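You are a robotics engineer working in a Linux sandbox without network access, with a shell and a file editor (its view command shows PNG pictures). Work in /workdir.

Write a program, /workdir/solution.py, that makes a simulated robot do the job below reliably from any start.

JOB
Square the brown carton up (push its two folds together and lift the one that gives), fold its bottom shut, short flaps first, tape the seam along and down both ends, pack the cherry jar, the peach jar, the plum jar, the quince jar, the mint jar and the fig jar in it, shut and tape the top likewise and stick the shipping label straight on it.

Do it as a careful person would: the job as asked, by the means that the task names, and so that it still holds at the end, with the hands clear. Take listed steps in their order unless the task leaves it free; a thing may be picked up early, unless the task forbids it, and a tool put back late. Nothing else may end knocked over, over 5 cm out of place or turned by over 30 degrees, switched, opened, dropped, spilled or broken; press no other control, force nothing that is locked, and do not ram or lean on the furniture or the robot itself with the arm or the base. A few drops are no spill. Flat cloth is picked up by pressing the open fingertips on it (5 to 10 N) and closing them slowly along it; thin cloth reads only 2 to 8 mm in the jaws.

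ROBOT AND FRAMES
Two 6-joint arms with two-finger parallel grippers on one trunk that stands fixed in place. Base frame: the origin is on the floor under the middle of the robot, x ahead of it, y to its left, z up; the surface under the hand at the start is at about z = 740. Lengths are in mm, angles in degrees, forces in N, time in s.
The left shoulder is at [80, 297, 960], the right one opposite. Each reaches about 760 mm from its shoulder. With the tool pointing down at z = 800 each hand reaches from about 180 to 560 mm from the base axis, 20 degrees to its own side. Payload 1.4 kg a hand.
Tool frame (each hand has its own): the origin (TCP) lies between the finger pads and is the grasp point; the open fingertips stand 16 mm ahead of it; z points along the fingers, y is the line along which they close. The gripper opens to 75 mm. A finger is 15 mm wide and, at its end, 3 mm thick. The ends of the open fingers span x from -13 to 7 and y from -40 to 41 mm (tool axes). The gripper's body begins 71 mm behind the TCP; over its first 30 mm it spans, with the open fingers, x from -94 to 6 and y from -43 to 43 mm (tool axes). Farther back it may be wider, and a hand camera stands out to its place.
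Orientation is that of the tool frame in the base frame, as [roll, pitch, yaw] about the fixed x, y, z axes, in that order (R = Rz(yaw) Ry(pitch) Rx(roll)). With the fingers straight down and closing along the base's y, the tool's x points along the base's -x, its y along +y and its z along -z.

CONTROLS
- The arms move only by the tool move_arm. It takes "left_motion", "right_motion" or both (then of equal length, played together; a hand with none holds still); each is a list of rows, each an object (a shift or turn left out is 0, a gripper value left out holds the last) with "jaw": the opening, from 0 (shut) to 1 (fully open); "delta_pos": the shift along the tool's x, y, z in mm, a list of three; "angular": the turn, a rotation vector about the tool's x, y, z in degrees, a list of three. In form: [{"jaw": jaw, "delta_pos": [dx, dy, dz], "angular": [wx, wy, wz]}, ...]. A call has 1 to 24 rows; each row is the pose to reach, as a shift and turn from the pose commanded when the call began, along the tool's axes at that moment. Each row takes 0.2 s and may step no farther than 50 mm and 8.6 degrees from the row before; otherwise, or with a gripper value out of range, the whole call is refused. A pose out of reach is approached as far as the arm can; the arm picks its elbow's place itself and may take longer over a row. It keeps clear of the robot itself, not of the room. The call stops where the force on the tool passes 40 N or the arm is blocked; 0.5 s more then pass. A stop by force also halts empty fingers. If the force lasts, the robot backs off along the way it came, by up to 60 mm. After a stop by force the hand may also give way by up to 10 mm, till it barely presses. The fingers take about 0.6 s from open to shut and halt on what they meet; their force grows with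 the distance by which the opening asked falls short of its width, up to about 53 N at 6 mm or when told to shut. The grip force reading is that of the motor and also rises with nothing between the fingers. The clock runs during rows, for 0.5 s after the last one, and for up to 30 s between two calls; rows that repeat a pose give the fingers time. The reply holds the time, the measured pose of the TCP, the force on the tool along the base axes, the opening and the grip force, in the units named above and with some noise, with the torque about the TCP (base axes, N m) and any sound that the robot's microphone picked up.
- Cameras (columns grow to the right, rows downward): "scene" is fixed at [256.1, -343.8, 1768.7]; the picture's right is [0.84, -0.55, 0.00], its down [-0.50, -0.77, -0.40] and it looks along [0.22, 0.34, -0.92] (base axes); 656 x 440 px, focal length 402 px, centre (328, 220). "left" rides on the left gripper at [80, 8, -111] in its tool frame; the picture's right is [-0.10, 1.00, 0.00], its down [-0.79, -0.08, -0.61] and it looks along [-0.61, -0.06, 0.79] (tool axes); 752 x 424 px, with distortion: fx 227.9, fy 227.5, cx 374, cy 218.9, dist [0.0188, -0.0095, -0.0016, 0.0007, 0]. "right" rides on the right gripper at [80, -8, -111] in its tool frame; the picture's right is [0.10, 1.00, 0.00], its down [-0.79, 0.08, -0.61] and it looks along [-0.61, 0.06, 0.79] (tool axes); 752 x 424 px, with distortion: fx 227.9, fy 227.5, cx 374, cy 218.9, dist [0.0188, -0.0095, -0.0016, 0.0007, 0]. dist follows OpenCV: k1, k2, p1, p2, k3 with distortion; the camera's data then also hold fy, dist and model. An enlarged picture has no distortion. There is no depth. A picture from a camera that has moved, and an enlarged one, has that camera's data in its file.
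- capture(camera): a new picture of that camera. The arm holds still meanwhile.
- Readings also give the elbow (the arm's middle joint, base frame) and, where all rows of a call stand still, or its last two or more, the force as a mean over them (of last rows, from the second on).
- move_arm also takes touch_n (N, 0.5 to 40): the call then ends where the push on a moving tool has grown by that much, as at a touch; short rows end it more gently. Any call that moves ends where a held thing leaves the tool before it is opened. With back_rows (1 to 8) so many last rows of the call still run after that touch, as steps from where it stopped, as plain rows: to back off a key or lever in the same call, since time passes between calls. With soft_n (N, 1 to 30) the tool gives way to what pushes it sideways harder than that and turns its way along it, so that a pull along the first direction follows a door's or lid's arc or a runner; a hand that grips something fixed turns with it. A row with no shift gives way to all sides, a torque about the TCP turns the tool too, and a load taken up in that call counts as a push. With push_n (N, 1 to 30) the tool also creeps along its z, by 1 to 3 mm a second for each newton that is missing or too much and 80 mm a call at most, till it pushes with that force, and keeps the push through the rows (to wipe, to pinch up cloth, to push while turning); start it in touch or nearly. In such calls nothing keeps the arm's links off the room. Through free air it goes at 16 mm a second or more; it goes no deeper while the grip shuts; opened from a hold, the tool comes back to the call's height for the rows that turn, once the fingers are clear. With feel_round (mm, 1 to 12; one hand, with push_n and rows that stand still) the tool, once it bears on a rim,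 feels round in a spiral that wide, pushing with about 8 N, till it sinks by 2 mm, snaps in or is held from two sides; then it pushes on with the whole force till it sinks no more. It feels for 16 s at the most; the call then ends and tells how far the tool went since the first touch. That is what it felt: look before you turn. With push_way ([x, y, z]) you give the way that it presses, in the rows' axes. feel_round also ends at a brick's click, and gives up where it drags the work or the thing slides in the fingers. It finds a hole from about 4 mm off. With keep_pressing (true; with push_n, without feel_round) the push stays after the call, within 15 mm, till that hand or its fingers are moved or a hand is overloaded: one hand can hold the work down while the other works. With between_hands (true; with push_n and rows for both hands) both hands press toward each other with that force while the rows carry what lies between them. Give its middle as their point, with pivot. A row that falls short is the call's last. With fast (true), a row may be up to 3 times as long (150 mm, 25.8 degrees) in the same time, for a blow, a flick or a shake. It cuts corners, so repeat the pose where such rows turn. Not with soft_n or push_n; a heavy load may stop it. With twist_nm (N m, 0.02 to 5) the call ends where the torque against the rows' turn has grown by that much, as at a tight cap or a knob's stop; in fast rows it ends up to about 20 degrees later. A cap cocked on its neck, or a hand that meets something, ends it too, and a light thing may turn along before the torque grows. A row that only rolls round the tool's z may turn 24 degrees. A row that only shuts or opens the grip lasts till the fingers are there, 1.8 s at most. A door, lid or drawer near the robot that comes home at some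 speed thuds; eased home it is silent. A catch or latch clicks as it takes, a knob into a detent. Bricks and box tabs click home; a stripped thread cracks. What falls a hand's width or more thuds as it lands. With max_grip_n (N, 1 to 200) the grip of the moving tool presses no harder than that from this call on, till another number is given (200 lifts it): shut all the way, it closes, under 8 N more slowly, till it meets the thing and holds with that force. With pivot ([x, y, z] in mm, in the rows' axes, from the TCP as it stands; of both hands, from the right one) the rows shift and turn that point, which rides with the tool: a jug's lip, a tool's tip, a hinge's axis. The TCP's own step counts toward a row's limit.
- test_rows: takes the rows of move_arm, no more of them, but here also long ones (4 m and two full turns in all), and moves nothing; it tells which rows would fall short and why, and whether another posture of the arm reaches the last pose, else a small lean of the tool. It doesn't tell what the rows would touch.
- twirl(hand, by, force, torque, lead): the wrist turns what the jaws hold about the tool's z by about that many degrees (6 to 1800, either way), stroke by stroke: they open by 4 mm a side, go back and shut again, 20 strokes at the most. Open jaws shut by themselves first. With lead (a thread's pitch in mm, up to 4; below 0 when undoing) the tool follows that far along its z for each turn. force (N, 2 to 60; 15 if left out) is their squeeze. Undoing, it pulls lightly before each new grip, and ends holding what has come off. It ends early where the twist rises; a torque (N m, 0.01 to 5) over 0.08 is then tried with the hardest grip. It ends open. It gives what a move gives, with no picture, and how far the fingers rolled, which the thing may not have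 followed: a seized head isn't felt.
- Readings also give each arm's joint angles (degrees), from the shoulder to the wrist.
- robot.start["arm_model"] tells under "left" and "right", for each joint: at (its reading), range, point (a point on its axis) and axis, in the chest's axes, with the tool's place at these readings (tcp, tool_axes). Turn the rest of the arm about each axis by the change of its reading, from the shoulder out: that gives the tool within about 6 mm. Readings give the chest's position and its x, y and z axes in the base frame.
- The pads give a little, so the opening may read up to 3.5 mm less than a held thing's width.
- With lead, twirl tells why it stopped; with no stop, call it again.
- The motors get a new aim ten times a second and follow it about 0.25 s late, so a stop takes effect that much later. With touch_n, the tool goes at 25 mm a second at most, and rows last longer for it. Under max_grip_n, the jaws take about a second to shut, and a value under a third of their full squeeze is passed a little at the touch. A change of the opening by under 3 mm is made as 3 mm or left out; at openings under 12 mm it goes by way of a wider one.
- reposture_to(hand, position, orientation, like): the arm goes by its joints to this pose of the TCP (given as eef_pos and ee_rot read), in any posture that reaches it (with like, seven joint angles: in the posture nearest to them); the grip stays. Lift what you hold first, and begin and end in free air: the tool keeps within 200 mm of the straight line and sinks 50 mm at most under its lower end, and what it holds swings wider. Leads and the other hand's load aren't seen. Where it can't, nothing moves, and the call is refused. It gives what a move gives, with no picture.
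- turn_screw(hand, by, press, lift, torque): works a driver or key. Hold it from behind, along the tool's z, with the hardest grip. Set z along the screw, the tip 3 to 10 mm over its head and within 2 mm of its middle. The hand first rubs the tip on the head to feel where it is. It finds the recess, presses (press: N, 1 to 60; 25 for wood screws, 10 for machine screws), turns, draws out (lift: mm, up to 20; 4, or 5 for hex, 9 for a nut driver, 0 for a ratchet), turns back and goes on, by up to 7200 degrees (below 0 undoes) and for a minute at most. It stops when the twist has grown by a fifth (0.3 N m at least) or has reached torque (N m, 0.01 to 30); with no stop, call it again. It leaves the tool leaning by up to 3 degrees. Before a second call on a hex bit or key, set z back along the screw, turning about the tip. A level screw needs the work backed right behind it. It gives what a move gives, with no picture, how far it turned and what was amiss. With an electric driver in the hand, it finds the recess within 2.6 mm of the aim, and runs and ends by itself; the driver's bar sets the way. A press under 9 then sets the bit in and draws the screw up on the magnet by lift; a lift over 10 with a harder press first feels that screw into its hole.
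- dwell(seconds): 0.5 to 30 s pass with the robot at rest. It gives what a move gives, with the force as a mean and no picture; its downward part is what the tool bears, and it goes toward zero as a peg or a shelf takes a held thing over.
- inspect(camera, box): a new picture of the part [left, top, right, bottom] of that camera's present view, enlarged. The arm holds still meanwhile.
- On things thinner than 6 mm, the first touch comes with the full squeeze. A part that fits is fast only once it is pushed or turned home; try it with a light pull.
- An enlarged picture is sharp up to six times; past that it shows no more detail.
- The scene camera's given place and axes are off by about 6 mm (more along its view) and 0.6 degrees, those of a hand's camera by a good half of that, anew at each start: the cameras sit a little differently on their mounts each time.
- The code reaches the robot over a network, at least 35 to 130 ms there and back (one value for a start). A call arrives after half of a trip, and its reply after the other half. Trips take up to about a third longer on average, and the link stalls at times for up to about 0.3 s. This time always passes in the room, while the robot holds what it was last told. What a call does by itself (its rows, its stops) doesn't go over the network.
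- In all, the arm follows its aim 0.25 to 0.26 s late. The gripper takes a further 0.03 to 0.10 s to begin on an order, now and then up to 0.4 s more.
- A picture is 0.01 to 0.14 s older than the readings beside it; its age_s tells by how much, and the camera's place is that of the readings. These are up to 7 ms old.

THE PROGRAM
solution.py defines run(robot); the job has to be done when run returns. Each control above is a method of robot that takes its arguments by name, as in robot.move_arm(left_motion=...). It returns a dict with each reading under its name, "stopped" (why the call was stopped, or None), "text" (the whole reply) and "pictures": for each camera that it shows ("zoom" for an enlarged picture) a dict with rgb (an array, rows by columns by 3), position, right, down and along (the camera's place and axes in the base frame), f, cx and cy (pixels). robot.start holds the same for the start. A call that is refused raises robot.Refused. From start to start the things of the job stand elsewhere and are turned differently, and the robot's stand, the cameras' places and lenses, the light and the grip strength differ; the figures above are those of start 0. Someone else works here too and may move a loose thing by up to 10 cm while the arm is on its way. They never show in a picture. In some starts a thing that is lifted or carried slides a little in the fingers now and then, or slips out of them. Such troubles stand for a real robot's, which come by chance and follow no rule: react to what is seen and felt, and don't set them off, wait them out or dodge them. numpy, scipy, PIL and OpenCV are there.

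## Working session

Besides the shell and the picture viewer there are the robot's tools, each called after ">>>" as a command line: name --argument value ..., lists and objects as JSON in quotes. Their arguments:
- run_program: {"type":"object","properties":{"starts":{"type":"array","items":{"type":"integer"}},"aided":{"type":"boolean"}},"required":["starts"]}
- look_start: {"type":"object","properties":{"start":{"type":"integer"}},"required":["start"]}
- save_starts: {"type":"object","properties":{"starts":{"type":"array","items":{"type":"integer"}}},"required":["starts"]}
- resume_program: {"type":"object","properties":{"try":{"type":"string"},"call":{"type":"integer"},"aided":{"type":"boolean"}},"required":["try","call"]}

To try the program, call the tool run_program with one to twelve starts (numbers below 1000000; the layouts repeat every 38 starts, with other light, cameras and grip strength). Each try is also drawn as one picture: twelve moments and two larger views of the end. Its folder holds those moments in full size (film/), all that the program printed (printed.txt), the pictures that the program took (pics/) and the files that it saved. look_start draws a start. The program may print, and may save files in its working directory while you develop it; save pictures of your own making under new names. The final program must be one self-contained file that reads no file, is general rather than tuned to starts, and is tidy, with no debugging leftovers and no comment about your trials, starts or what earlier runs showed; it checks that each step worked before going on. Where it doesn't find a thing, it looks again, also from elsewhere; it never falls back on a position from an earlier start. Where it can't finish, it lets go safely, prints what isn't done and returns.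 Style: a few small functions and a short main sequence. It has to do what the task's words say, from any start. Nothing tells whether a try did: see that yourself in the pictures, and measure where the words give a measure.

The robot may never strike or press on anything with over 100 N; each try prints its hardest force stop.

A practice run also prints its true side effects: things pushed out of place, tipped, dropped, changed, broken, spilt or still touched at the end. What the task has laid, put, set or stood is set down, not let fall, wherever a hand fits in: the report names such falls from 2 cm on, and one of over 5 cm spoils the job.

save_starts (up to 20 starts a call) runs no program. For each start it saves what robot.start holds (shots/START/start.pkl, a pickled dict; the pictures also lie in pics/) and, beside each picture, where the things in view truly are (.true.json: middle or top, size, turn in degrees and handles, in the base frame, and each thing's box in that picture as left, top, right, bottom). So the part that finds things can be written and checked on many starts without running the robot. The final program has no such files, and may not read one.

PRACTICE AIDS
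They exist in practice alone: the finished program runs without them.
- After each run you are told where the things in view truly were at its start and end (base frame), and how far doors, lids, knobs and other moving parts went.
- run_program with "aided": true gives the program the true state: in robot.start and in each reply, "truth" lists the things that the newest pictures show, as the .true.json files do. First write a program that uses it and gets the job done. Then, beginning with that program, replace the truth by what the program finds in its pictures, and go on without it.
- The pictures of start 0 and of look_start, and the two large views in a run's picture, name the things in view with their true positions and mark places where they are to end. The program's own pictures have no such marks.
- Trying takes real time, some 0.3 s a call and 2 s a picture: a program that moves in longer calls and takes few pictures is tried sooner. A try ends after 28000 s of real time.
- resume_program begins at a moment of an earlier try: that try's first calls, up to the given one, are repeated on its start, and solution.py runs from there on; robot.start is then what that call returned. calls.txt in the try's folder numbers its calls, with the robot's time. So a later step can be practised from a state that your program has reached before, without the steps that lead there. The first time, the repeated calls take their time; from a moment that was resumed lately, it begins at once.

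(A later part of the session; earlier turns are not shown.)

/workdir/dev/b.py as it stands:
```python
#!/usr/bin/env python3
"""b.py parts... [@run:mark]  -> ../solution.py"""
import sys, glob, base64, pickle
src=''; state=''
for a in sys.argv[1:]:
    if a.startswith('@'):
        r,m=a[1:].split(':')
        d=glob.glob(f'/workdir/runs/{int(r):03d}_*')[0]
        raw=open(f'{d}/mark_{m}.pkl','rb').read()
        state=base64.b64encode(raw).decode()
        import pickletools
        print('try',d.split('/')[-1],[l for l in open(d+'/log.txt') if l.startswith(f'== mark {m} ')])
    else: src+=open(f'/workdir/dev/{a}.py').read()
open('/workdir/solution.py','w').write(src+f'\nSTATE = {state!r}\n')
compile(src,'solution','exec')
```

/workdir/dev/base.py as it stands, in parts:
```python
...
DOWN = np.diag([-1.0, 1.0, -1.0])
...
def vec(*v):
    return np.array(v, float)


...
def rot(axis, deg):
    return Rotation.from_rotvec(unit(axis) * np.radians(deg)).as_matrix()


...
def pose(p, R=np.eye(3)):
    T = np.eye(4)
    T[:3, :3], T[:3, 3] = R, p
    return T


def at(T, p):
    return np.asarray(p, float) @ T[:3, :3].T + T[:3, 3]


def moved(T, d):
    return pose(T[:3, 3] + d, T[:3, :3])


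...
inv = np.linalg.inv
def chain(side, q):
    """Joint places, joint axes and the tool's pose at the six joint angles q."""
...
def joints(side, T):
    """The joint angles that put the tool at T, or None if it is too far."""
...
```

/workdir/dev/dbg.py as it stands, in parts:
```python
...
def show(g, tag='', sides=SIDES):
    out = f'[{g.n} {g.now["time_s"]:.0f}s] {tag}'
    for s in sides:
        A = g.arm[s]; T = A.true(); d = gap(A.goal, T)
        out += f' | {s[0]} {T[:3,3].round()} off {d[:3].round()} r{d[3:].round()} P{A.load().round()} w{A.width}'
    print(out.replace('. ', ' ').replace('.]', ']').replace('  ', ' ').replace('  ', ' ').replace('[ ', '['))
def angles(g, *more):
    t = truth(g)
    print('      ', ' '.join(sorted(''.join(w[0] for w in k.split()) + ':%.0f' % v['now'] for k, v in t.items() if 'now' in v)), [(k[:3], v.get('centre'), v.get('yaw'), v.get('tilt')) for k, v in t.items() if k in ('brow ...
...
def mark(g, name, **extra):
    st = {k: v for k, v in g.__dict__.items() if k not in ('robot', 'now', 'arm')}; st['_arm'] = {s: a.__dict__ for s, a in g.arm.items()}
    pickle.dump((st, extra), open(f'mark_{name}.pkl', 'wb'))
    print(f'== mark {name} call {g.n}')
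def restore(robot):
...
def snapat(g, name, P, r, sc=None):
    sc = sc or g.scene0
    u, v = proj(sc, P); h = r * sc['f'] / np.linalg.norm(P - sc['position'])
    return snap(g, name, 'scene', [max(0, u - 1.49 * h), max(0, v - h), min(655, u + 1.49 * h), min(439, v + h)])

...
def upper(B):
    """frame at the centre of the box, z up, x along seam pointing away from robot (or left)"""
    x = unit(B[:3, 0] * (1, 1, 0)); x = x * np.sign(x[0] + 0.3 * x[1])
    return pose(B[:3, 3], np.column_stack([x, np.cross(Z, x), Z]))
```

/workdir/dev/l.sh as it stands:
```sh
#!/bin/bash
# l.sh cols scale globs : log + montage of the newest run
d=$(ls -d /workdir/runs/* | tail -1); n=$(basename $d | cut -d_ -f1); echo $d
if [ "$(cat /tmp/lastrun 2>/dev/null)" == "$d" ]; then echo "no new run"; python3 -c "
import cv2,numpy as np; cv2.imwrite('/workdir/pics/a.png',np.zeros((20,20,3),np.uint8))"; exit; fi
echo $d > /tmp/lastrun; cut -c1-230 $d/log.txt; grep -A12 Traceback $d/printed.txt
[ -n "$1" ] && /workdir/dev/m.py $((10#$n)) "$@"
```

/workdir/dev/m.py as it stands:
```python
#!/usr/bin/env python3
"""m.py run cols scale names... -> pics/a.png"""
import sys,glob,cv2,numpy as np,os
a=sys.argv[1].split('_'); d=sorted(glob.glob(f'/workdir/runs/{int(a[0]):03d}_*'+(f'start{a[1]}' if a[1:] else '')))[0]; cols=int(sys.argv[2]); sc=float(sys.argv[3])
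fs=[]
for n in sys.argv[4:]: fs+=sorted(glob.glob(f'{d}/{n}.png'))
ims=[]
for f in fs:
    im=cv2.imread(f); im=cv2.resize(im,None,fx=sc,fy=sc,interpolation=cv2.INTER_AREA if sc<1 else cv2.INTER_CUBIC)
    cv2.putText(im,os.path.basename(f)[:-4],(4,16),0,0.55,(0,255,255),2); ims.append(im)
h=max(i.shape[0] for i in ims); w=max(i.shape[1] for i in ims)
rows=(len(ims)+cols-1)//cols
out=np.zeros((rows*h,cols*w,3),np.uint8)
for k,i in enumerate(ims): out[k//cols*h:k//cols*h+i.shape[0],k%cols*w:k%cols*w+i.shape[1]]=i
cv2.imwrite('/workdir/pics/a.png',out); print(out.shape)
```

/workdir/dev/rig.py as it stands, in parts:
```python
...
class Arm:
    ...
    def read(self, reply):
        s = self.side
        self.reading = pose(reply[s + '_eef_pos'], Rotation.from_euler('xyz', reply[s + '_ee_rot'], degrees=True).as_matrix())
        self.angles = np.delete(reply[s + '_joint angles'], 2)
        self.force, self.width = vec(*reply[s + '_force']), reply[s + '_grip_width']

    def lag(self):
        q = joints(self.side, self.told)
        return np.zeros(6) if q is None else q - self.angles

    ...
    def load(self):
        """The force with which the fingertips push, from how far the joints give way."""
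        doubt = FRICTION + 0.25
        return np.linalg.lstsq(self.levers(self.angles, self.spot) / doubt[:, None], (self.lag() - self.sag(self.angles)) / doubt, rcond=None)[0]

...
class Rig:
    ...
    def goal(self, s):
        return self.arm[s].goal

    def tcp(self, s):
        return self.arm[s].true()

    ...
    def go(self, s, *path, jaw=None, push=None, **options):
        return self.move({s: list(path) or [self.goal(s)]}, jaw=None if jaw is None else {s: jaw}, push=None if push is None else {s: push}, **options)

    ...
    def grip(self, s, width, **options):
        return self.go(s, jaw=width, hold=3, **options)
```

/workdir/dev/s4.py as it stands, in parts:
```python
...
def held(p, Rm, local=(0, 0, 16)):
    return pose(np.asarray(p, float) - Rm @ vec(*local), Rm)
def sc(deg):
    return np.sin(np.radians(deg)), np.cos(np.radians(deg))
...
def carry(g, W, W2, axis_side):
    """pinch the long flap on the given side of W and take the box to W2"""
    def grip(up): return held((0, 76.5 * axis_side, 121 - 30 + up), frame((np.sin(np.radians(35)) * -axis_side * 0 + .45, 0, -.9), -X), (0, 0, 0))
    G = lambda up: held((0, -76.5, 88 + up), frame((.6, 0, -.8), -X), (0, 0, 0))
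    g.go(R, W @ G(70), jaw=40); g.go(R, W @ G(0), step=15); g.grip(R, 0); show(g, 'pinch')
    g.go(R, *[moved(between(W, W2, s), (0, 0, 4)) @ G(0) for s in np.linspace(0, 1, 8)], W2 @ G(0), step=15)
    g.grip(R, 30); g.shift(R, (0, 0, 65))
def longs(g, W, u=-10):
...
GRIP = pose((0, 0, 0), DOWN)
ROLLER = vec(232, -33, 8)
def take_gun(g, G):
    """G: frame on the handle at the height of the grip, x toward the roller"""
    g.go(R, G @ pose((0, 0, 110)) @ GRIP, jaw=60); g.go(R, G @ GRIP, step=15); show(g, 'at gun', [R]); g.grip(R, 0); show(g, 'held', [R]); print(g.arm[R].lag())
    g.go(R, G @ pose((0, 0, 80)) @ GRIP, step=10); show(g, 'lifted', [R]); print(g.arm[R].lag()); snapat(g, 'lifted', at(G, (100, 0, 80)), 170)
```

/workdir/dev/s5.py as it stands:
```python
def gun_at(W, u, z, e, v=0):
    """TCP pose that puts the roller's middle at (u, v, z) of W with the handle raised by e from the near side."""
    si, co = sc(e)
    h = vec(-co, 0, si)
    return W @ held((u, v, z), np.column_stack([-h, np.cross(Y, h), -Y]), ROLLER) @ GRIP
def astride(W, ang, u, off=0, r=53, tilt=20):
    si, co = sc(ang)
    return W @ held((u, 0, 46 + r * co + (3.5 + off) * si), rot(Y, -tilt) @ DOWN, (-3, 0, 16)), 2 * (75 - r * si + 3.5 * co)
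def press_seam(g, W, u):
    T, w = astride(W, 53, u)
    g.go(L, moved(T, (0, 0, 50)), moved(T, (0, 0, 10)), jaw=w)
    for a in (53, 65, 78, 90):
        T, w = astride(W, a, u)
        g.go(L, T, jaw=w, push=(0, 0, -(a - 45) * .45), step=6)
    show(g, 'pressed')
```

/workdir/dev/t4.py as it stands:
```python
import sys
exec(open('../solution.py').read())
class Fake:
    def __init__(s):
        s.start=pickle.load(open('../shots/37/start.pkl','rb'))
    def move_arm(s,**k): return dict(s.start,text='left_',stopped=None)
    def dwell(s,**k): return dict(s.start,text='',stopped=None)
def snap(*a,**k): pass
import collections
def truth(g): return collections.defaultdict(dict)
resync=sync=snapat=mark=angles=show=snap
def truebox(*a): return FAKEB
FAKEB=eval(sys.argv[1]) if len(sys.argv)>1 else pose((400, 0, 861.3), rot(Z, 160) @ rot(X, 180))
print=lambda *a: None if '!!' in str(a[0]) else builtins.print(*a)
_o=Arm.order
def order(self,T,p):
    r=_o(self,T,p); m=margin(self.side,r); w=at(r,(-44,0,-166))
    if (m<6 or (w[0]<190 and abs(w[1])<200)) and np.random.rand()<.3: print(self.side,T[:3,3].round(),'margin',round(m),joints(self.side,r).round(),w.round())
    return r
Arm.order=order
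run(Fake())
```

```bash
cd /workdir/dev; cat >> s5.py <<'EOF'
GRIP2 = pose((50, 0, 0), DOWN @ rot(Z, 180))
def gun_at(W, u, z, e, v=0):
    si, co = sc(e)
    h = vec(-co, 0, si)
    return W @ held((u, v, z), np.column_stack([-h, np.cross(Y, h), -Y]), ROLLER) @ GRIP2
def sweep(s, A, B, n=12):
    a, b = joints(s, A), joints(s, B)
    return [chain(s, a + (b - a) * k / n)[2] for k in range(1, n + 1)]
def regrip(g, G):
    up = lambda z: G @ pose((0, 0, z))
    g.arm[R].burden = (2.0, vec(-115, 10, -8))
    g.go(R, up(80) @ GRIP); g.go(R, up(10) @ GRIP, step=15); g.go(R, up(-1) @ GRIP, step=4); show(g, 'down', [R])
    g.arm[R].burden = (0, vec(0, 0, 0))
    g.grip(R, 50); g.go(R, up(90) @ GRIP)
    g.go(R, *sweep(R, g.goal(R), up(90) @ GRIP2)); snap(g, 'r0'); print(truth(g).get('red tape gun'), at(G, (93.7, 19, 0)))
    g.go(R, up(0) @ GRIP2, step=15); g.grip(R, 0); show(g, 'held', [R])
    g.arm[R].burden = (2.0, vec(65, -10, -8)); g.arm[R].spot = at(inv(GRIP2), ROLLER)
    g.go(R, up(130) @ GRIP2, step=15)
EOF
cat > e9.py <<'EOF'
def run(robot):
    g, ex = restore(robot); W = ex['W']; A = g.arm[R]
    carry(g, W, pose((520, -20, 861.3), rot(Z, -35)), -1)
    W = upper(truebox(g, 'a1'))
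    longs(g, W, -50)
    W = upper(truebox(g, 'g0'))
    take_gun(g, pose((360, -281, 761), rot(Z, 10)))
    regrip(g, pose((330, -250, 761), rot(Z, -70)))
    mark(g, 'gun', W=W)
    g.go(R, *sweep(R, g.goal(R), gun_at(W, 140, 100, 80, -130))); show(g, 'up'); snap(g, 's0')
    press_seam(g, W, -60); W = upper(truebox(g, 'b0'))
    def look(n, u, z):
        snapat(g, n, at(W, (u, 0, z)), 110)
        t = truth(g).get('red tape gun', {})
        print(n, 'roller', at(inv(W) @ g.tcp(R), A.spot), 'P', W[:3, :3].T @ A.load(), 'lag', A.lag(), t.get('centre'), t.get('yaw'), t.get('tilt'), truth(g)['brown carton']['centre'])
    g.go(R, gun_at(W, 150, 70, 90), gun_at(W, 145, 0, 95)); look('t0', 110, 40)
    mark(g, 'far', W=W)
    P = lambda u, z: W[:3, :3] @ vec(u, 0, z)
    g.go(R, gun_at(W, 127, 0, 95), push=P(-5, 0), step=4); look('t1', 110, 40)
    g.go(R, gun_at(W, 127, 25, 95), push=P(-5, 2), step=5); look('t2', 110, 40)
    g.go(R, gun_at(W, 127, 49, 95), step=5); look('t3', 110, 40)
    g.go(R, gun_at(W, 123, 59, 92), gun_at(W, 113.5, 63, 90), push=P(-3, -6), step=4); look('t4', 110, 40)
    g.go(R, gun_at(W, 60, 63, 85), push=P(-3, -12), step=5); look('t5', 80, 40)
    mark(g, 'top', W=W)
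EOF
./b.py base rig calv dbg s4 s5 e9 @32:turned; python3 t4.py "pose((520,-20,861.3),rot(Z,-35))" 2>&1 | cut -c1-150 | head -20
```

```text
try 032_start37 ['== mark turned call 102\n']
Traceback (most recent call last):
  File "/workdir/dev/t4.py", line 21, in <module>
    run(Fake())
    ~~~^^^^^^^^
  File "<string>", line 454, in run
  File "<string>", line 402, in longs
  File "<string>", line 248, in move
  File "/workdir/dev/t4.py", line 17, in order
    r=_o(self,T,p); m=margin(self.side,r); w=at(r,(-44,0,-166))
  File "<string>", line 202, in order
Stuck: the left hand cannot reach [ 496.  120. 1033.]
```

```bash
cd /workdir/dev; python3 - <<'EOF'
s=open('e9.py').read()
i=s.index("    carry("); j=s.index("    regrip(")
s=s[:i]+s[j:]
s=s.replace("press_seam(g, W, -60)","press_seam(g, W, -50)")
open('e9.py','w').write(s)
EOF
./b.py base rig calv dbg s4 s5 e9 @32:gun; python3 t4.py "pose((431,-25,861.3),rot(Z,-20))" 2>&1 | grep -v roller | cut -c1-150 | head -20
```

```text
try 032_start37 ['== mark gun call 126\n']
None [ 379.9 -331.6  761. ]
Traceback (most recent call last):
  File "/workdir/dev/t4.py", line 21, in <module>
    run(Fake())
    ~~~^^^^^^^^
  File "<string>", line 460, in run
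  File "<string>", line 459, in look
KeyError: 'centre'
```

>>> resume_program --try "032_start37" --call 126 --aided true

```text
start 37: the program ran to its end; ended at 370 s after 32 calls; force stops 0; side effects: post carton back bottom is still touched; post carton front bottom is still touched; post tape gun is still touched; picture: runs/036_start37/film.png
truly, at the start (base frame, mm): brown carton middle [440.0, 110.0, 742.0], turned -90.0 degrees; cherry jar middle [634.0, 268.0, 770.0], turned 34.0 degrees; brown carton inside top [400.0, 110.0, 818.0], turned -90.0 degrees; peach jar middle [479.0, 336.0, 770.0], turned -90.0 degrees; plum jar middle [425.0, 478.0, 770.0], turned -170.0 degrees; quince jar middle [345.0, 316.0, 770.0], turned 68.0 degrees; mint jar middle [628.0, 180.0, 770.0], turned 109.0 degrees; fig jar middle [629.0, 368.0, 770.0], turned 34.0 degrees; shipping label middle [525.0, -390.0, 815.0], turned -90.0 degrees; brown carton back bottom flap middle [356.0, -40.0, 751.0], turned to 0.0 degrees (shut 90.0, open 0.0); brown carton right bottom flap middle [360.0, -75.0, 744.0], turned to -0.0 degrees (shut 90.0, open 0.0); brown carton left bottom flap middle [360.0, 145.0, 748.0], turned to 0.0 degrees (shut 90.0, open 0.0); brown carton front bottom flap middle [356.0, 110.0, 742.0], turned to 0.0 degrees (shut 90.0, open 0.0); brown carton back wall middle [440.0, -40.0, 751.0], turned to 178.0 degrees (shut 90.0, open 0.0); brown carton right wall middle [440.0, -75.0, 744.0], turned to 2.0 degrees (shut 90.0, open 0.0); brown carton left wall middle [440.0, 145.0, 748.0], turned to 2.0 degrees (shut 90.0, open 0.0)
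truly, at the end (base frame, mm): brown carton middle [458.0, 46.0, 862.0], turned 159.0 degrees; cherry jar middle [634.0, 268.0, 770.0], turned 34.0 degrees; brown carton inside top [430.0, -26.0, 902.0], turned 159.0 degrees; peach jar middle [479.0, 336.0, 770.0], turned -90.0 degrees; plum jar middle [425.0, 478.0, 770.0], turned -170.0 degrees; quince jar middle [345.0, 316.0, 770.0], turned 68.0 degrees; mint jar middle [628.0, 180.0, 770.0], turned 109.0 degrees; fig jar middle [629.0, 368.0, 770.0], turned 34.0 degrees; shipping label middle [525.0, -390.0, 815.0], turned -90.0 degrees; brown carton right bottom flap middle [361.0, 0.0, 903.0], turned to 90.1 degrees (shut 90.0, open 0.0); brown carton front bottom flap middle [444.0, 11.0, 907.0], turned to 90.3 degrees (shut 90.0, open 0.0); red tape gun middle [557.0, -76.0, 1051.0], turned -26.0 degrees; brown carton back bottom flap middle [416.0, -62.0, 907.0], turned to 90.3 degrees (shut 90.0, open 0.0); brown carton right wall middle [326.0, 14.0, 861.0], turned to 89.8 degrees (shut 90.0, open 0.0); brown carton back wall middle [403.0, -97.0, 862.0], turned to 90.3 degrees (shut 90.0, open 0.0); brown carton left bottom flap middle [499.0, -51.0, 904.0], turned to 90.1 degrees (shut 90.0, open 0.0)
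truly, parts that move: brown carton back bottom flap turns from 90 (shut) to 0 (open) degrees: 0 at the start, 0 to 90.3 on the way, 90.3 at the end; brown carton right bottom flap turns from 90 (shut) to 0 (open) degrees: -0 at the start, -0 to 90.1 on the way, 90.1 at the end; brown carton left bottom flap turns from 90 (shut) to 0 (open) degrees: 0 at the start, 0 to 90.1 on the way, 90.1 at the end; brown carton front bottom flap turns from 90 (shut) to 0 (open) degrees: 0 at the start, 0 to 90.3 on the way, 90.3 at the end; brown carton back wall turns from 90 (shut) to 0 (open) degrees: 178 at the start, 90.2 to 178 on the way, 90.3 at the end; brown carton right wall turns from 90 (shut) to 0 (open) degrees: 2 at the start, 2 to 89.8 on the way, 89.8 at the end; brown carton left wall turns from 90 (shut) to 0 (open) degrees: 2 at the start, 2 to 89.8 on the way, 89.8 at the end; brown carton back top flap turns from 90 (shut) to 0 (open) degrees: 1.5 at the start, 1.5 to 1.5 on the way, 1.5 at the end
```

```bash
cd /workdir/dev; ./l.sh 3 0.75 r0 s0 b0 't?'
```

```text
/workdir/runs/036_start37
[129 324s] down | r [332 -257 759] off [2 -7 -1] r[-2 -0 -2] P[1 3 -7] w21.8
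{'name': 'red tape gun', 'centre': [381.0, -338.0, 769.0], 'size': [307.0, 125.0, 58.0], 'yaw': -72.0, 'tilt': 0, 'foot_top_z': [740.0, 798.0], 'handles': [[335.0, -255.0, 769.0]]} [ 379.9 -331.6  761. ]
[136 339s] held | r [348 -299 762] off [1 -2 1] r[-1 -0 1] P[1 -1 -5] w21.8
== mark gun call 137
[139 349s] up | l [319 196 1051] off [-2 2 -2] r[0 0 1] P[-2 2 4] w0.0 | r [520 -190 1139] off [-0 -0 -8] r[0 3 -1] P[-1 1 6] w21.8
[145 356s] pressed | l [377 -2 920] off [-0 3 -5] r[1 -0 -1] P[1 0 -15] w43.4 | r [517 -188 1140] off [-3 1 -6] r[1 3 0] P[-0 0 4] w21.8
       bbf:90 bw:90 fbf:90 lbf:90 rbf:90 rw:90 [('bro', [459.0, 47.0, 861.0], 159.0, 90)]
       box [431.5 -25.  861. ] x [ 94. -35.   0.] z [  -0.   -0. -100.]
t0 roller [136.8  -8.8  -3.2] P [-0.2  4.   2.5] lag [ 0.1  0.3 -0.1 -5.1 -0.7  1. ] [620.0, -95.0, 986.0] 160.0 90 [459.0, 47.0, 861.0]
== mark far call 148
t1 roller [127.4  -0.2  -1.9] P [-4.8  1.5  2.1] lag [ 0.5 -0.6  0.2  0.4 -2.7  6.3] [611.0, -91.0, 987.0] 152.0 91 [459.0, 47.0, 861.0]
   >> ['heard: rip']
t2 roller [128.3   1.2  24.2] P [-5.  -1.   3.2] lag [ 0.4 -0.8 -0.   1.6 -2.9  6.8] [612.0, -89.0, 1013.0] 152.0 91 [459.0, 47.0, 861.0]
   >> ['heard: rip']
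t3 roller [128.4   1.4  49.5] P [-5.  -0.6  2.6] lag [ 0.4 -0.7  0.1  1.3 -3.   6.8] [612.0, -89.0, 1038.0] 152.0 91 [459.0, 47.0, 861.0]
t4 roller [127.5  -4.   47.2] P [-4.1 -1.1  1.2] lag [ 0.3 -0.8  0.3  1.4 -2.5  4.8] [594.0, -85.0, 1044.0] -52.0 89 [458.0, 46.0, 861.0]
t5 roller [114.8  -7.5  46.5] P [-10.6  -4.1   1.6] lag [ 0.7 -1.   0.7  6.1 -5.7 11.7] [557.0, -76.0, 1051.0] -26.0 90 [458.0, 46.0, 862.0]
== mark top call 158
(990, 1476, 3)
```

View /workdir/pics/a.png

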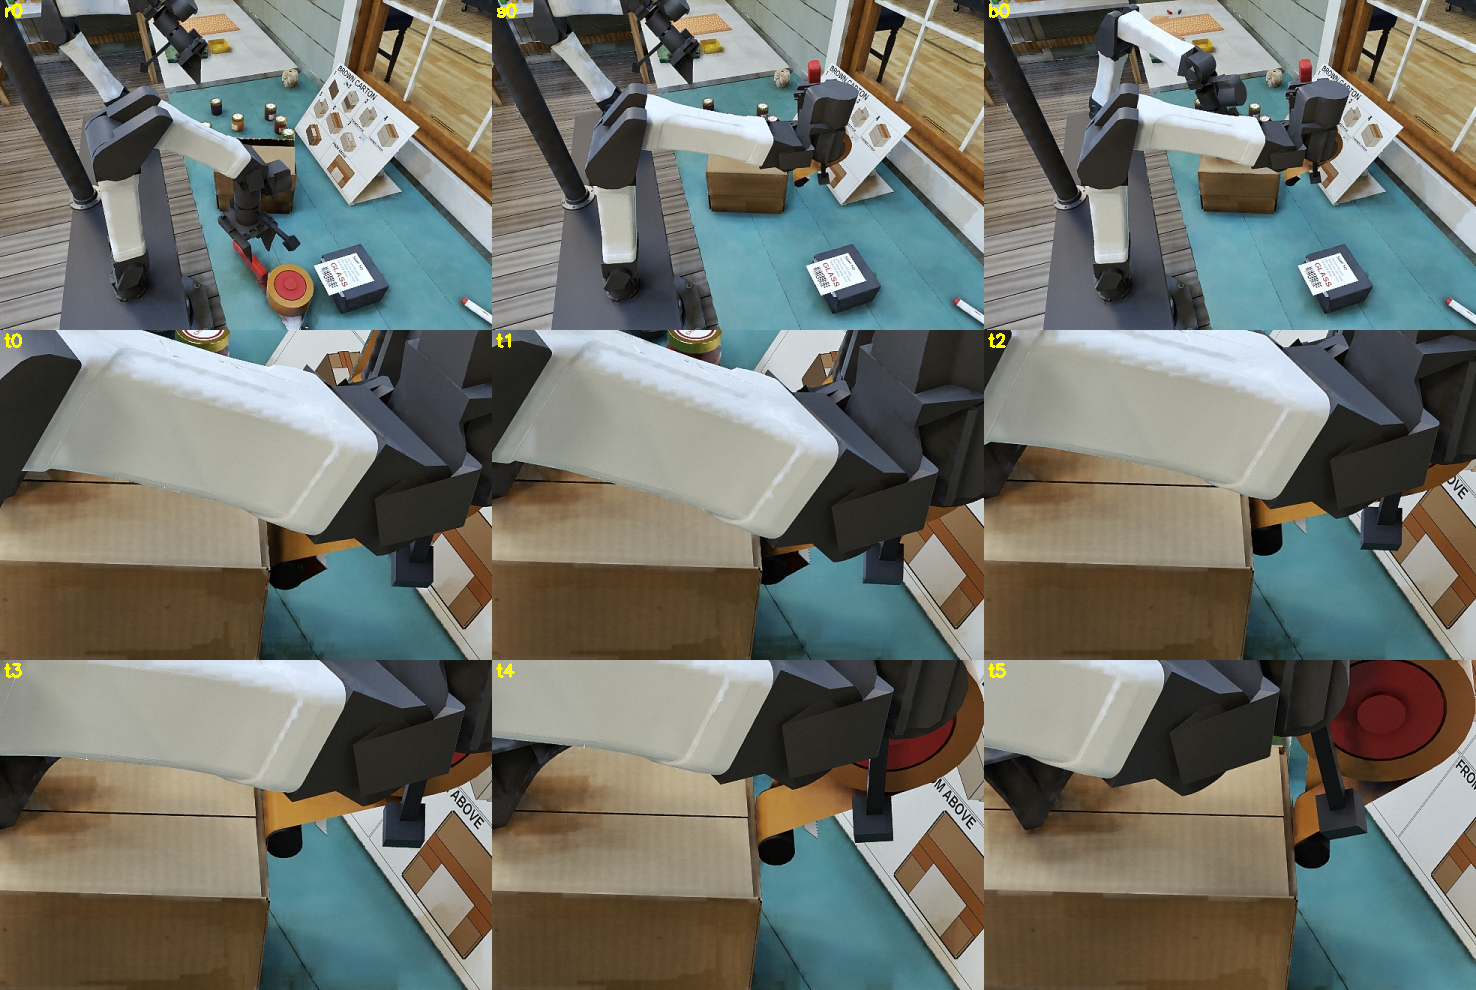

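```bash
cd /workdir/dev
cat >> s5.py <<'EOF'
def side_hold(W, u, up=0): return W @ held((u, 55, 49.5 + up), rot(X, -35) @ rot(Y, -15) @ DOWN)
EOF
cat > e9.py <<'EOF'
def run(robot):
    g, ex = restore(robot); W = ex['W']; A = g.arm[R]
    def look(n, u=0, z=50, pic=True):
        if pic: snapat(g, n, at(W, (u, 0, z)), 130); snap(g, 'c' + n, L)
        t = truth(g).get('red tape gun', {})
        print(n, 'roller', at(inv(W) @ g.tcp(R), A.spot), 'P', W[:3, :3].T @ A.load(), 'lag', A.lag(), t.get('centre'), t.get('yaw'), t.get('tilt'))
        if pic: angles(g)
    P = lambda u, z: W[:3, :3] @ vec(u, 0, z)
    g.go(R, gun_at(W, 128, 0, 95), push=P(-5, 0), step=4); look('t1', pic=False)
    g.go(R, gun_at(W, 128, 25, 95), gun_at(W, 128, 50, 95), push=P(-5, 2), step=8); look('t3', pic=False)
    g.go(R, gun_at(W, 126, 72, 92), push=P(-1, 3), step=5); look('t4', pic=False)
    g.go(R, gun_at(W, 100, 68, 88), push=P(-3, 0), step=5); look('t5', 80)
    g.go(R, gun_at(W, 100, 63, 85), push=P(-2, -6), step=5); look('t6', pic=False)
    g.go(R, gun_at(W, 50, 63, 85), push=P(-3, -8), step=8); look('t7', 50)
    g.go(L, moved(g.goal(L), (0, 0, 25)), push=(0, 0, 0), step=8); look('t8', 0)
    g.go(L, side_hold(W, -50, 40), jaw=0); g.go(L, side_hold(W, -50), push=(0, 0, -15), step=8)
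    g.go(R, gun_at(W, -20, 63, 85), step=10); look('t9', 0)
    mark(g, 'top', W=W)
    for e in (100, 110, 120, 128, 136):
        g.go(R, gun_at(W, -20, 63, e), push=P(-2, -5), step=10); look(f'e{e}', pic=e in (120, 136))
    g.go(R, gun_at(W, -20, 130, 110), push=P(0, 0), step=10); look('v', 0)
    g.go(R, gun_at(W, -60, 150, 70, -120), step=20); look('w', 0)
EOF
./b.py base rig calv dbg s4 s5 e9 @36:far
```

```text
try 036_start37 ['== mark far call 148\n']
```

>>> resume_program --try "036_start37" --call 148 --aided true

```text
start 37: the program ran to its end; ended at 392 s after 33 calls; force stops 0; side effects: post carton front bottom is still touched; post tape gun is still touched; picture: runs/037_start37/film.png
truly, at the start (base frame, mm): brown carton middle [440.0, 110.0, 742.0], turned -90.0 degrees; cherry jar middle [634.0, 268.0, 770.0], turned 34.0 degrees; brown carton inside top [400.0, 110.0, 818.0], turned -90.0 degrees; peach jar middle [479.0, 336.0, 770.0], turned -90.0 degrees; plum jar middle [425.0, 478.0, 770.0], turned -170.0 degrees; quince jar middle [345.0, 316.0, 770.0], turned 68.0 degrees; mint jar middle [628.0, 180.0, 770.0], turned 109.0 degrees; fig jar middle [629.0, 368.0, 770.0], turned 34.0 degrees; shipping label middle [525.0, -390.0, 815.0], turned -90.0 degrees; brown carton back bottom flap middle [356.0, -40.0, 751.0], turned to 0.0 degrees (shut 90.0, open 0.0); brown carton right bottom flap middle [360.0, -75.0, 744.0], turned to -0.0 degrees (shut 90.0, open 0.0); brown carton left bottom flap middle [360.0, 145.0, 748.0], turned to 0.0 degrees (shut 90.0, open 0.0); brown carton front bottom flap middle [356.0, 110.0, 742.0], turned to 0.0 degrees (shut 90.0, open 0.0); brown carton back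 wall middle [440.0, -40.0, 751.0], turned to 178.0 degrees (shut 90.0, open 0.0); brown carton right wall middle [440.0, -75.0, 744.0], turned to 2.0 degrees (shut 90.0, open 0.0); brown carton left wall middle [440.0, 145.0, 748.0], turned to 2.0 degrees (shut 90.0, open 0.0)
truly, at the end (base frame, mm): brown carton middle [456.0, 39.0, 861.0], turned 159.0 degrees; cherry jar middle [634.0, 268.0, 770.0], turned 34.0 degrees; brown carton inside top [429.0, -33.0, 901.0], turned 159.0 degrees; quince jar middle [345.0, 316.0, 770.0], turned 68.0 degrees; mint jar middle [628.0, 180.0, 770.0], turned 109.0 degrees; fig jar middle [629.0, 368.0, 770.0], turned 34.0 degrees; shipping label middle [525.0, -390.0, 815.0], turned -90.0 degrees; brown carton front bottom flap middle [443.0, 3.0, 907.0], turned to 90.3 degrees (shut 90.0, open 0.0); red tape gun middle [328.0, -117.0, 1145.0], turned -24.0 degrees; brown carton right bottom flap middle [360.0, -7.0, 903.0], turned to 90.0 degrees (shut 90.0, open 0.0); brown carton right wall middle [324.0, 6.0, 861.0], turned to 89.7 degrees (shut 90.0, open 0.0); brown carton back bottom flap middle [415.0, -69.0, 906.0], turned to 90.3 degrees (shut 90.0, open 0.0); brown carton left bottom flap middle [498.0, -58.0, 903.0], turned to 90.0 degrees (shut 90.0, open 0.0); brown carton front top flap middle [457.0, 43.0, 777.0], turned to -5.7 degrees (shut 90.0, open 0.0); brown carton right top flap middle [324.0, 7.0, 781.0], turned to -0.0 degrees (shut 90.0, open 0.0); brown carton back wall middle [401.0, -105.0, 861.0], turned to 90.3 degrees (shut 90.0, open 0.0)
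truly, parts that move: brown carton back bottom flap turns from 90 (shut) to 0 (open) degrees: 0 at the start, 0 to 90.4 on the way, 90.3 at the end; brown carton right bottom flap turns from 90 (shut) to 0 (open) degrees: -0 at the start, -0 to 90.8 on the way, 90 at the end; brown carton left bottom flap turns from 90 (shut) to 0 (open) degrees: 0 at the start, 0 to 90.8 on the way, 90 at the end; brown carton front bottom flap turns from 90 (shut) to 0 (open) degrees: 0 at the start, 0 to 90.3 on the way, 90.3 at the end; brown carton back wall turns from 90 (shut) to 0 (open) degrees: 178 at the start, 90.2 to 178 on the way, 90.3 at the end; brown carton right wall turns from 90 (shut) to 0 (open) degrees: 2 at the start, 2 to 89.8 on the way, 89.7 at the end; brown carton left wall turns from 90 (shut) to 0 (open) degrees: 2 at the start, 2 to 89.8 on the way, 89.8 at the end; brown carton back top flap turns from 90 (shut) to 0 (open) degrees: 1.5 at the start, 1.5 to 1.5 on the way, 1.5 at the end
```

```bash
cd /workdir/dev; ./l.sh 3 0.7 t5 t8 t9 ct9 ce120 ce136 cv cw w
```

```text
/workdir/runs/037_start37
t1 roller [127.5  -0.8  -2.3] P [-4.8  2.   2.1] lag [ 0.5 -0.6  0.2  0.2 -2.7  6.3] [612.0, -91.0, 987.0] 153.0 91
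   >> ['heard: rip']
t3 roller [128.5   1.3  49.8] P [-5.  -0.1  2.6] lag [ 0.4 -1.   0.4  1.2 -2.7  6.7] [613.0, -89.0, 1038.0] 154.0 91
t4 roller [113.4  -2.3  71.1] P [ 0.7 -0.2  2.4] lag [ 0.  -0.6 -0.4 -2.4  0.2 -0.8] [598.0, -84.0, 1064.0] 155.0 90
t5 roller [72.7 -2.4 64.2] P [0.5 0.2 0.7] lag [-0.  -0.3 -0.2 -2.1  0.1 -0.8] [557.0, -67.0, 1060.0] 157.0 90
       bbf:90 bw:90 fbf:90 lbf:90 rbf:90 rw:90 [('bro', [459.0, 46.0, 861.0], 159.0, 90)]
   >> ['heard: rip']
t6 roller [75.3 -1.1 64.8] P [ 1.7  0.6 -8.1] lag [ 0.1  0.3  0.1  2.1  0.5 -3.9] [550.0, -66.0, 1062.0] 69.0 91
   >> ['heard: rip']
t7 roller [43.2  2.9 64.3] P [-0.6 -2.2 -7.5] lag [ 0.1  0.3  0.3  4.9 -0.7  0. ] [511.0, -50.0, 1065.0] 2.0 92
       bbf:90 bw:90 fbf:90 lbf:91 rbf:91 rw:90 [('bro', [459.0, 46.0, 861.0], 159.0, 90)]
t8 roller [42.1  3.9 64.4] P [-0.5 -3.7 -6.6] lag [ 0.   0.3  0.2  5.  -0.8  0. ] [511.0, -49.0, 1065.0] 2.0 92
       bbf:90 bw:90 fbf:90 lbf:91 rbf:91 rw:90 [('bro', [459.0, 47.0, 861.0], 159.0, 90)]
   >> ['heard: rip, rip']
t9 roller [-34.1   0.4  64.6] P [-0.2 -0.8 -8.5] lag [ 0.1  0.3  0.6  4.7  0.  -0.5] [442.0, -25.0, 1064.0] 2.0 91
       bbf:90 fbf:90 ftf:-5 lbf:91 rbf:91 rw:90 [('bro', [456.0, 40.0, 861.0], 159.0, 90)]
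== mark top call 166
   >> ['heard: rip']
e100 roller [-39.5  -0.8  65.3] P [ 0.6 -3.8 -1.8] lag [-0.1  0.2 -0.4  1.1 -1.3 -1.2] [472.0, -36.0, 1045.0] 158.0 91
e110 roller [-41.   -5.2  64.3] P [ 1.5 -3.7 -0. ] lag [-0.2  0.4 -0.4 -1.  -1.4 -1.2] [489.0, -43.0, 1029.0] 161.0 90
e120 roller [-37.6  -5.1  65.6] P [ 2.  -3.3 -0.4] lag [-0.1  0.4 -0.5 -1.4 -1.3 -1.6] [507.0, -50.0, 1011.0] 161.0 90
       bbf:90 fbf:90 ftf:-6 lbf:90 rbf:90 rw:90 [('bro', [456.0, 40.0, 861.0], 159.0, 90)]
e128 roller [-34.9  -5.2  65.8] P [ 2.2 -2.7 -0.7] lag [-0.1  0.3 -0.3 -2.  -1.  -1.6] [518.0, -54.0, 996.0] 161.0 90
e136 roller [-31.7  -6.9  73.8] P [-1.1  0.9 -4.9] lag [-0.2  1.2 -0.2  0.9  0.4 -3.1] [526.0, -58.0, 995.0] 160.0 92
       bbf:90 fbf:90 ftf:-6 lbf:90 rbf:90 rw:90 [('bro', [456.0, 39.0, 861.0], 159.0, 90)]
v roller [-23.5  -0.7 123. ] P [ 1.5 -2.6  2.6] lag [-0.1 -0.6 -0.6 -1.3 -0.  -0.3] [501.0, -48.0, 1094.0] 160.0 89
       bbf:90 fbf:90 ftf:-6 lbf:90 rbf:90 rw:90 [('bro', [456.0, 39.0, 861.0], 159.0, 90)]
   >> ['heard: snap']
w roller [ -70.2 -128.   139. ] P [ 1.9  4.7 -2.7] lag [ 0.7 -0.4 -0.1 -2.4  1.1 -2.3] [328.0, -117.0, 1146.0] -23.0 89
       bbf:90 fbf:90 ftf:-6 lbf:90 rbf:90 rw:90 [('bro', [456.0, 39.0, 861.0], 159.0, 90)]
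(924, 1578, 3)
```

View /workdir/pics/a.png

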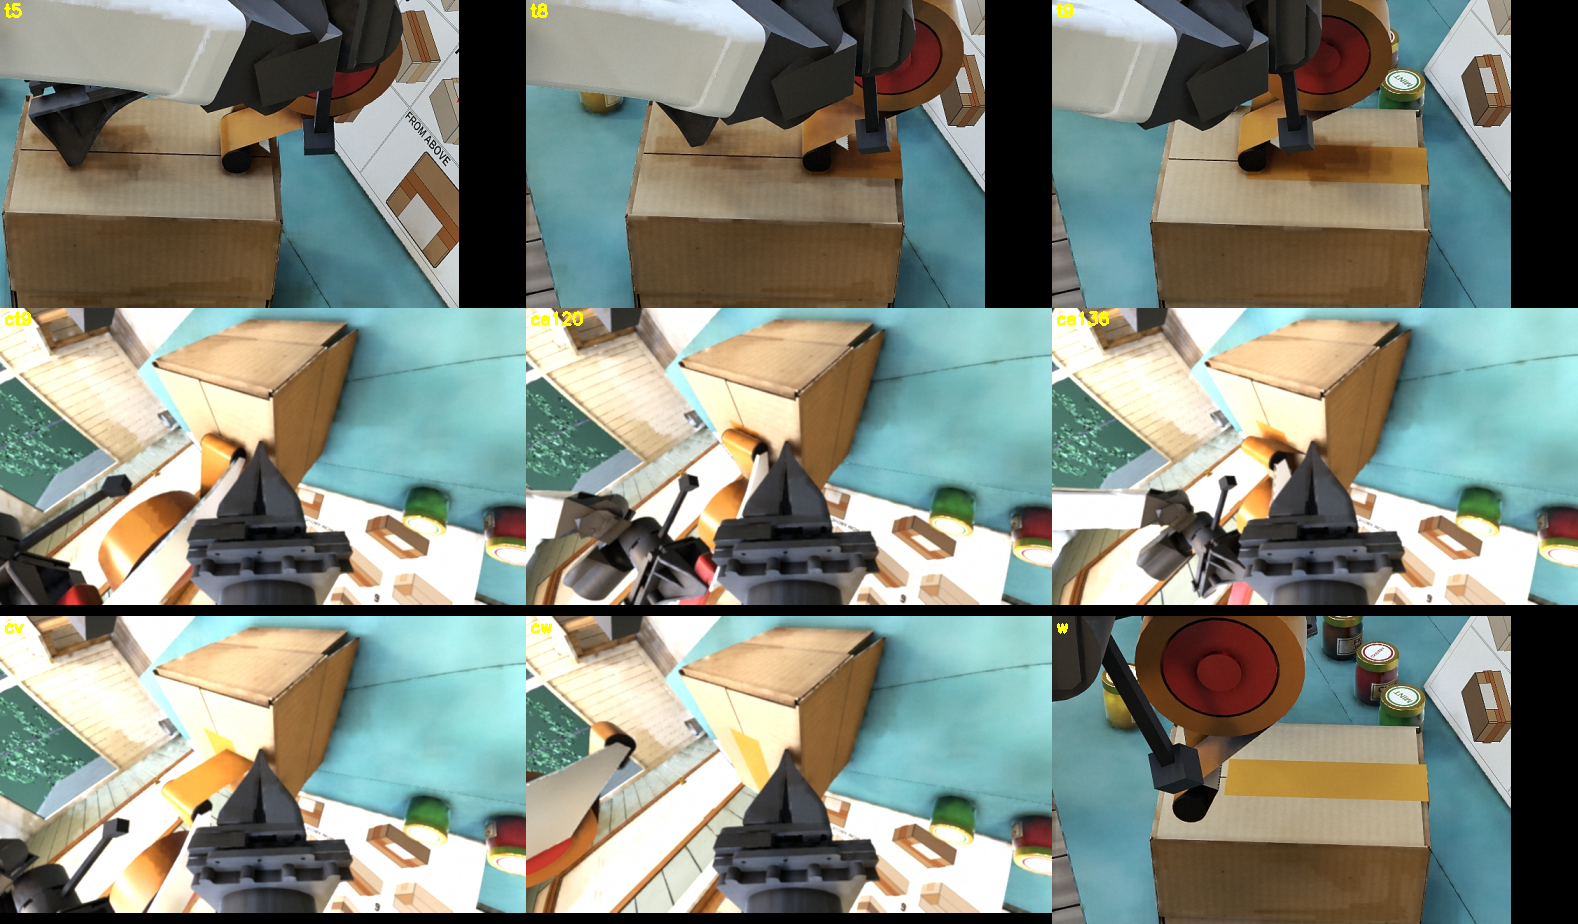

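```bash
cd /workdir/dev
cat > e9.py <<'EOF'
def run(robot):
    g, ex = restore(robot); W = ex['W']; A = g.arm[R]
    W = upper(truebox(g, 'b0'))
    def look(n, u=0, z=50, pic=True):
        if pic: snap(g, 'c' + n, L)
        t = truth(g).get('red tape gun', {})
        print(n, 'roller', at(inv(W) @ g.tcp(R), A.spot), 'P', W[:3, :3].T @ A.load(), 'lag', A.lag(), t.get('centre'), t.get('yaw'), t.get('tilt'))
        if pic: angles(g)
    P = lambda u, z: W[:3, :3] @ vec(u, 0, z)
    g.go(R, gun_at(W, -105, 64.5, 80), push=P(0, -7), step=10); look('t0')
    g.go(R, gun_at(W, -113, 64.5, 72), push=P(0, -3), step=5); look('t1', pic=False)
    g.go(R, gun_at(W, -126, 60, 68), gun_at(W, -131, 45, 65), push=P(0, 0), step=5); look('t2')
    g.go(R, gun_at(W, -128.5, 42, 65), push=P(4, 0), step=5); look('t3')
    for z in (30, 18, 6, -6, -18):
        g.go(R, gun_at(W, -128.5, z, 65), step=5); look(f'z{z}', pic=z in (18, -6, -18))
    mark(g, 'end', W=W)
    for d in (15, 30, 45, 60, 80, 100, 120):
        g.go(R, gun_at(W, -128.5 - min(d, 25), -18 + d, 70), push=P(0, 0), step=10); look(f'd{d}', pic=d in (30, 120))
    g.go(R, gun_at(W, -60, 150, 70, -120), step=20); look('w', 0)
EOF
./b.py base rig calv dbg s4 s5 e9 @37:top
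```

```text
try 037_start37 ['== mark top call 166\n']
```

>>> resume_program --try "037_start37" --call 166 --aided true

```text
start 37: the program ran to its end; ended at 402 s after 27 calls; force stops 0; side effects: post carton front bottom is still touched; post tape gun is still touched; picture: runs/038_start37/film.png
truly, at the start (base frame, mm): brown carton middle [440.0, 110.0, 742.0], turned -90.0 degrees; cherry jar middle [634.0, 268.0, 770.0], turned 34.0 degrees; brown carton inside top [400.0, 110.0, 818.0], turned -90.0 degrees; peach jar middle [479.0, 336.0, 770.0], turned -90.0 degrees; plum jar middle [425.0, 478.0, 770.0], turned -170.0 degrees; quince jar middle [345.0, 316.0, 770.0], turned 68.0 degrees; mint jar middle [628.0, 180.0, 770.0], turned 109.0 degrees; fig jar middle [629.0, 368.0, 770.0], turned 34.0 degrees; shipping label middle [525.0, -390.0, 815.0], turned -90.0 degrees; brown carton back bottom flap middle [356.0, -40.0, 751.0], turned to 0.0 degrees (shut 90.0, open 0.0); brown carton right bottom flap middle [360.0, -75.0, 744.0], turned to -0.0 degrees (shut 90.0, open 0.0); brown carton left bottom flap middle [360.0, 145.0, 748.0], turned to 0.0 degrees (shut 90.0, open 0.0); brown carton front bottom flap middle [356.0, 110.0, 742.0], turned to 0.0 degrees (shut 90.0, open 0.0); brown carton back wall middle [440.0, -40.0, 751.0], turned to 178.0 degrees (shut 90.0, open 0.0); brown carton right wall middle [440.0, -75.0, 744.0], turned to 2.0 degrees (shut 90.0, open 0.0); brown carton left wall middle [440.0, 145.0, 748.0], turned to 2.0 degrees (shut 90.0, open 0.0)
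truly, at the end (base frame, mm): brown carton middle [456.0, 38.0, 861.0], turned 159.0 degrees; cherry jar middle [634.0, 268.0, 770.0], turned 34.0 degrees; brown carton inside top [429.0, -34.0, 901.0], turned 159.0 degrees; quince jar middle [345.0, 316.0, 770.0], turned 68.0 degrees; mint jar middle [628.0, 180.0, 770.0], turned 109.0 degrees; fig jar middle [629.0, 368.0, 770.0], turned 34.0 degrees; shipping label middle [525.0, -390.0, 815.0], turned -90.0 degrees; brown carton front bottom flap middle [442.0, 2.0, 906.0], turned to 90.3 degrees (shut 90.0, open 0.0); red tape gun middle [318.0, -131.0, 1149.0], turned -61.0 degrees; brown carton right bottom flap middle [359.0, -8.0, 903.0], turned to 90.0 degrees (shut 90.0, open 0.0); brown carton right wall middle [324.0, 5.0, 861.0], turned to 89.7 degrees (shut 90.0, open 0.0); brown carton back bottom flap middle [415.0, -70.0, 906.0], turned to 90.2 degrees (shut 90.0, open 0.0); brown carton left bottom flap middle [497.0, -60.0, 903.0], turned to 90.0 degrees (shut 90.0, open 0.0); brown carton front top flap middle [457.0, 42.0, 777.0], turned to -6.7 degrees (shut 90.0, open 0.0); brown carton right top flap middle [324.0, 5.0, 781.0], turned to -0.0 degrees (shut 90.0, open 0.0); brown carton back wall middle [401.0, -106.0, 861.0], turned to 90.3 degrees (shut 90.0, open 0.0)
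truly, parts that move: brown carton back bottom flap turns from 90 (shut) to 0 (open) degrees: 0 at the start, 0 to 90.4 on the way, 90.2 at the end; brown carton right bottom flap turns from 90 (shut) to 0 (open) degrees: -0 at the start, -0 to 90.8 on the way, 90 at the end; brown carton left bottom flap turns from 90 (shut) to 0 (open) degrees: 0 at the start, 0 to 90.8 on the way, 90 at the end; brown carton front bottom flap turns from 90 (shut) to 0 (open) degrees: 0 at the start, 0 to 90.3 on the way, 90.3 at the end; brown carton back wall turns from 90 (shut) to 0 (open) degrees: 178 at the start, 90.3 to 178 on the way, 90.3 at the end; brown carton right wall turns from 90 (shut) to 0 (open) degrees: 2 at the start, 2 to 89.7 on the way, 89.7 at the end; brown carton left wall turns from 90 (shut) to 0 (open) degrees: 2 at the start, 2 to 89.7 on the way, 89.7 at the end; brown carton right top flap turns from 90 (shut) to 0 (open) degrees: -0 at the start, -0 to -0 on the way, -0 at the end
```

```bash
cd /workdir/dev; ./l.sh 3 0.7 ct0 ct2 ct3 cz18 cz-6 cz-18 cd30 cd120 cw
```

```text
/workdir/runs/038_start37
       bbf:90 bw:90 fbf:90 ftf:-5 lbf:91 lw:90 rbf:91 rtf:-0 rw:90 [('bro', [456.0, 40.0, 861.0], 159.0, 90)]
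       box [429.  -31.9 861. ] x [ 94. -35.  -0.] z [  -0.    0. -100.]
   >> ['heard: rip, rip']
t0 roller [-101.7    1.6   64.1] P [ 0.1 -5.2 -4.2] lag [-0.1  0.   0.6  4.9 -0.1 -0.2] [357.0, -2.0, 1069.0] -16.0 91
       bbf:90 bw:90 fbf:90 ftf:-6 lbf:91 lw:90 rbf:91 rtf:-0 rw:90 [('bro', [456.0, 40.0, 861.0], 159.0, 90)]
t1 roller [-106.4    0.    64.3] P [-0.7 -5.4  0.1] lag [ 0.1 -0.4  0.2  2.   0.3 -0.1] [331.0, 6.0, 1070.0] -18.0 91
   >> ['heard: rip']
t2 roller [-128.7    0.2   48.1] P [ 1.7  4.6 -3. ] lag [ 0.1 -0.1  0.3 -2.9  0.6 -1.1] [296.0, 20.0, 1056.0] -17.0 91
       bbf:90 bw:90 fbf:90 ftf:-6 lbf:90 lw:90 rbf:90 rtf:-0 rw:90 [('bro', [456.0, 39.0, 861.0], 159.0, 90)]
t3 roller [-126.9    2.8   48.6] P [  7.8  14.2 -10.1] lag [-0.9  0.3  0.3 -3.3  0.6 -5.1] [295.0, 22.0, 1055.0] -16.0 92
       bbf:90 bw:90 fbf:90 ftf:-6 lbf:90 lw:90 rbf:90 rtf:-0 rw:90 [('bro', [456.0, 39.0, 861.0], 159.0, 90)]
z30 roller [-125.9   14.3   48.8] P [ 6.4  7.2 -7.1] lag [-0.8  0.2  0.2 -0.3  1.5 -4.9] [295.0, 23.0, 1055.0] -17.0 92
z18 roller [-125.6   25.1   51.2] P [ 6.8  6.  -8.1] lag [-0.8  0.4  0.1  2.1  2.  -4.9] [293.0, 24.0, 1055.0] -17.0 92
       bbf:90 bw:90 fbf:90 ftf:-6 lbf:90 lw:90 rbf:90 rtf:-0 rw:90 [('bro', [456.0, 39.0, 861.0], 159.0, 90)]
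z6 roller [-125.    32.9   50.9] P [ 6.6  2.7 -7.7] lag [-0.4  0.4  0.8  3.4  3.4 -4.9] [292.0, 25.0, 1054.0] -18.0 92
z-6 roller [-125.6   41.4   51.2] P [ 6.3 -2.  -7.3] lag [-0.4  0.4  0.7  6.   4.2 -4.9] [290.0, 26.0, 1054.0] -18.0 92
       bbf:90 bw:90 fbf:90 ftf:-6 lbf:90 lw:90 rbf:90 rtf:-0 rw:90 [('bro', [456.0, 39.0, 861.0], 159.0, 90)]
z-18 roller [-126.    48.3   49.7] P [ 6.1 -5.9 -7.3] lag [-0.5  0.2  0.7  8.3  4.8 -4.9] [288.0, 26.0, 1054.0] -18.0 92
       bbf:90 bw:90 fbf:90 ftf:-6 lbf:90 lw:90 rbf:90 rtf:-0 rw:90 [('bro', [456.0, 39.0, 861.0], 159.0, 90)]
== mark end call 182
d15 roller [-124.3   36.1   51. ] P [ -4.4 -17.5   0.4] lag [ 0.2 -0.   0.4  7.9  1.1  4.2] [295.0, 20.0, 1055.0] -26.0 89
d30 roller [-159.7   -9.9   -2. ] P [ -2.3 -12.8  12. ] lag [ 0.3 -0.9 -0.5 -2.2  1.  -0.4] [278.0, 11.0, 1008.0] -60.0 76
       bbf:90 bw:90 fbf:90 ftf:-7 lbf:90 lw:90 rbf:90 rtf:-0 rw:90 [('bro', [456.0, 38.0, 861.0], 159.0, 90)]
d45 roller [-162.   -10.4   12.3] P [ -1.7 -10.2   9.9] lag [ 0.2 -0.9 -0.5 -2.3  0.6 -0.8] [278.0, 11.0, 1023.0] -60.0 76
d60 roller [-163.3   -9.5   27.1] P [ -1.7 -11.   10.4] lag [-0.  -1.1 -0.4 -2.2  0.5 -0.8] [278.0, 12.0, 1038.0] -60.0 76
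d80 roller [-161.5   -9.6   48.3] P [-1.  -6.2  6.1] lag [ 0.1 -0.8 -0.4 -2.3  0.3 -0.8] [277.0, 12.0, 1060.0] -60.0 76
d100 roller [-161.6  -10.3   67.4] P [-1.  -6.4  6.5] lag [ 0.1 -0.6 -0.6 -2.3  0.4 -0.8] [277.0, 11.0, 1079.0] -60.0 76
d120 roller [-165.1  -11.1   86.7] P [-0.7 -5.1  5.7] lag [-0.3 -0.3 -0.9 -2.4  0.1 -0.8] [275.0, 10.0, 1097.0] -61.0 76
       bbf:90 bw:90 fbf:90 ftf:-7 lbf:90 lw:90 rbf:90 rtf:-0 rw:90 [('bro', [456.0, 38.0, 861.0], 159.0, 90)]
   >> ['heard: snap']
w roller [ -73.8 -127.1  137.4] P [-0.9  0.4  2.3] lag [-0.  -0.  -0.7 -2.1 -1.7 -0.9] [318.0, -131.0, 1149.0] -60.0 77
       bbf:90 bw:90 fbf:90 ftf:-7 lbf:90 lw:90 rbf:90 rtf:-0 rw:90 [('bro', [456.0, 38.0, 861.0], 159.0, 90)]
(891, 1578, 3)
```

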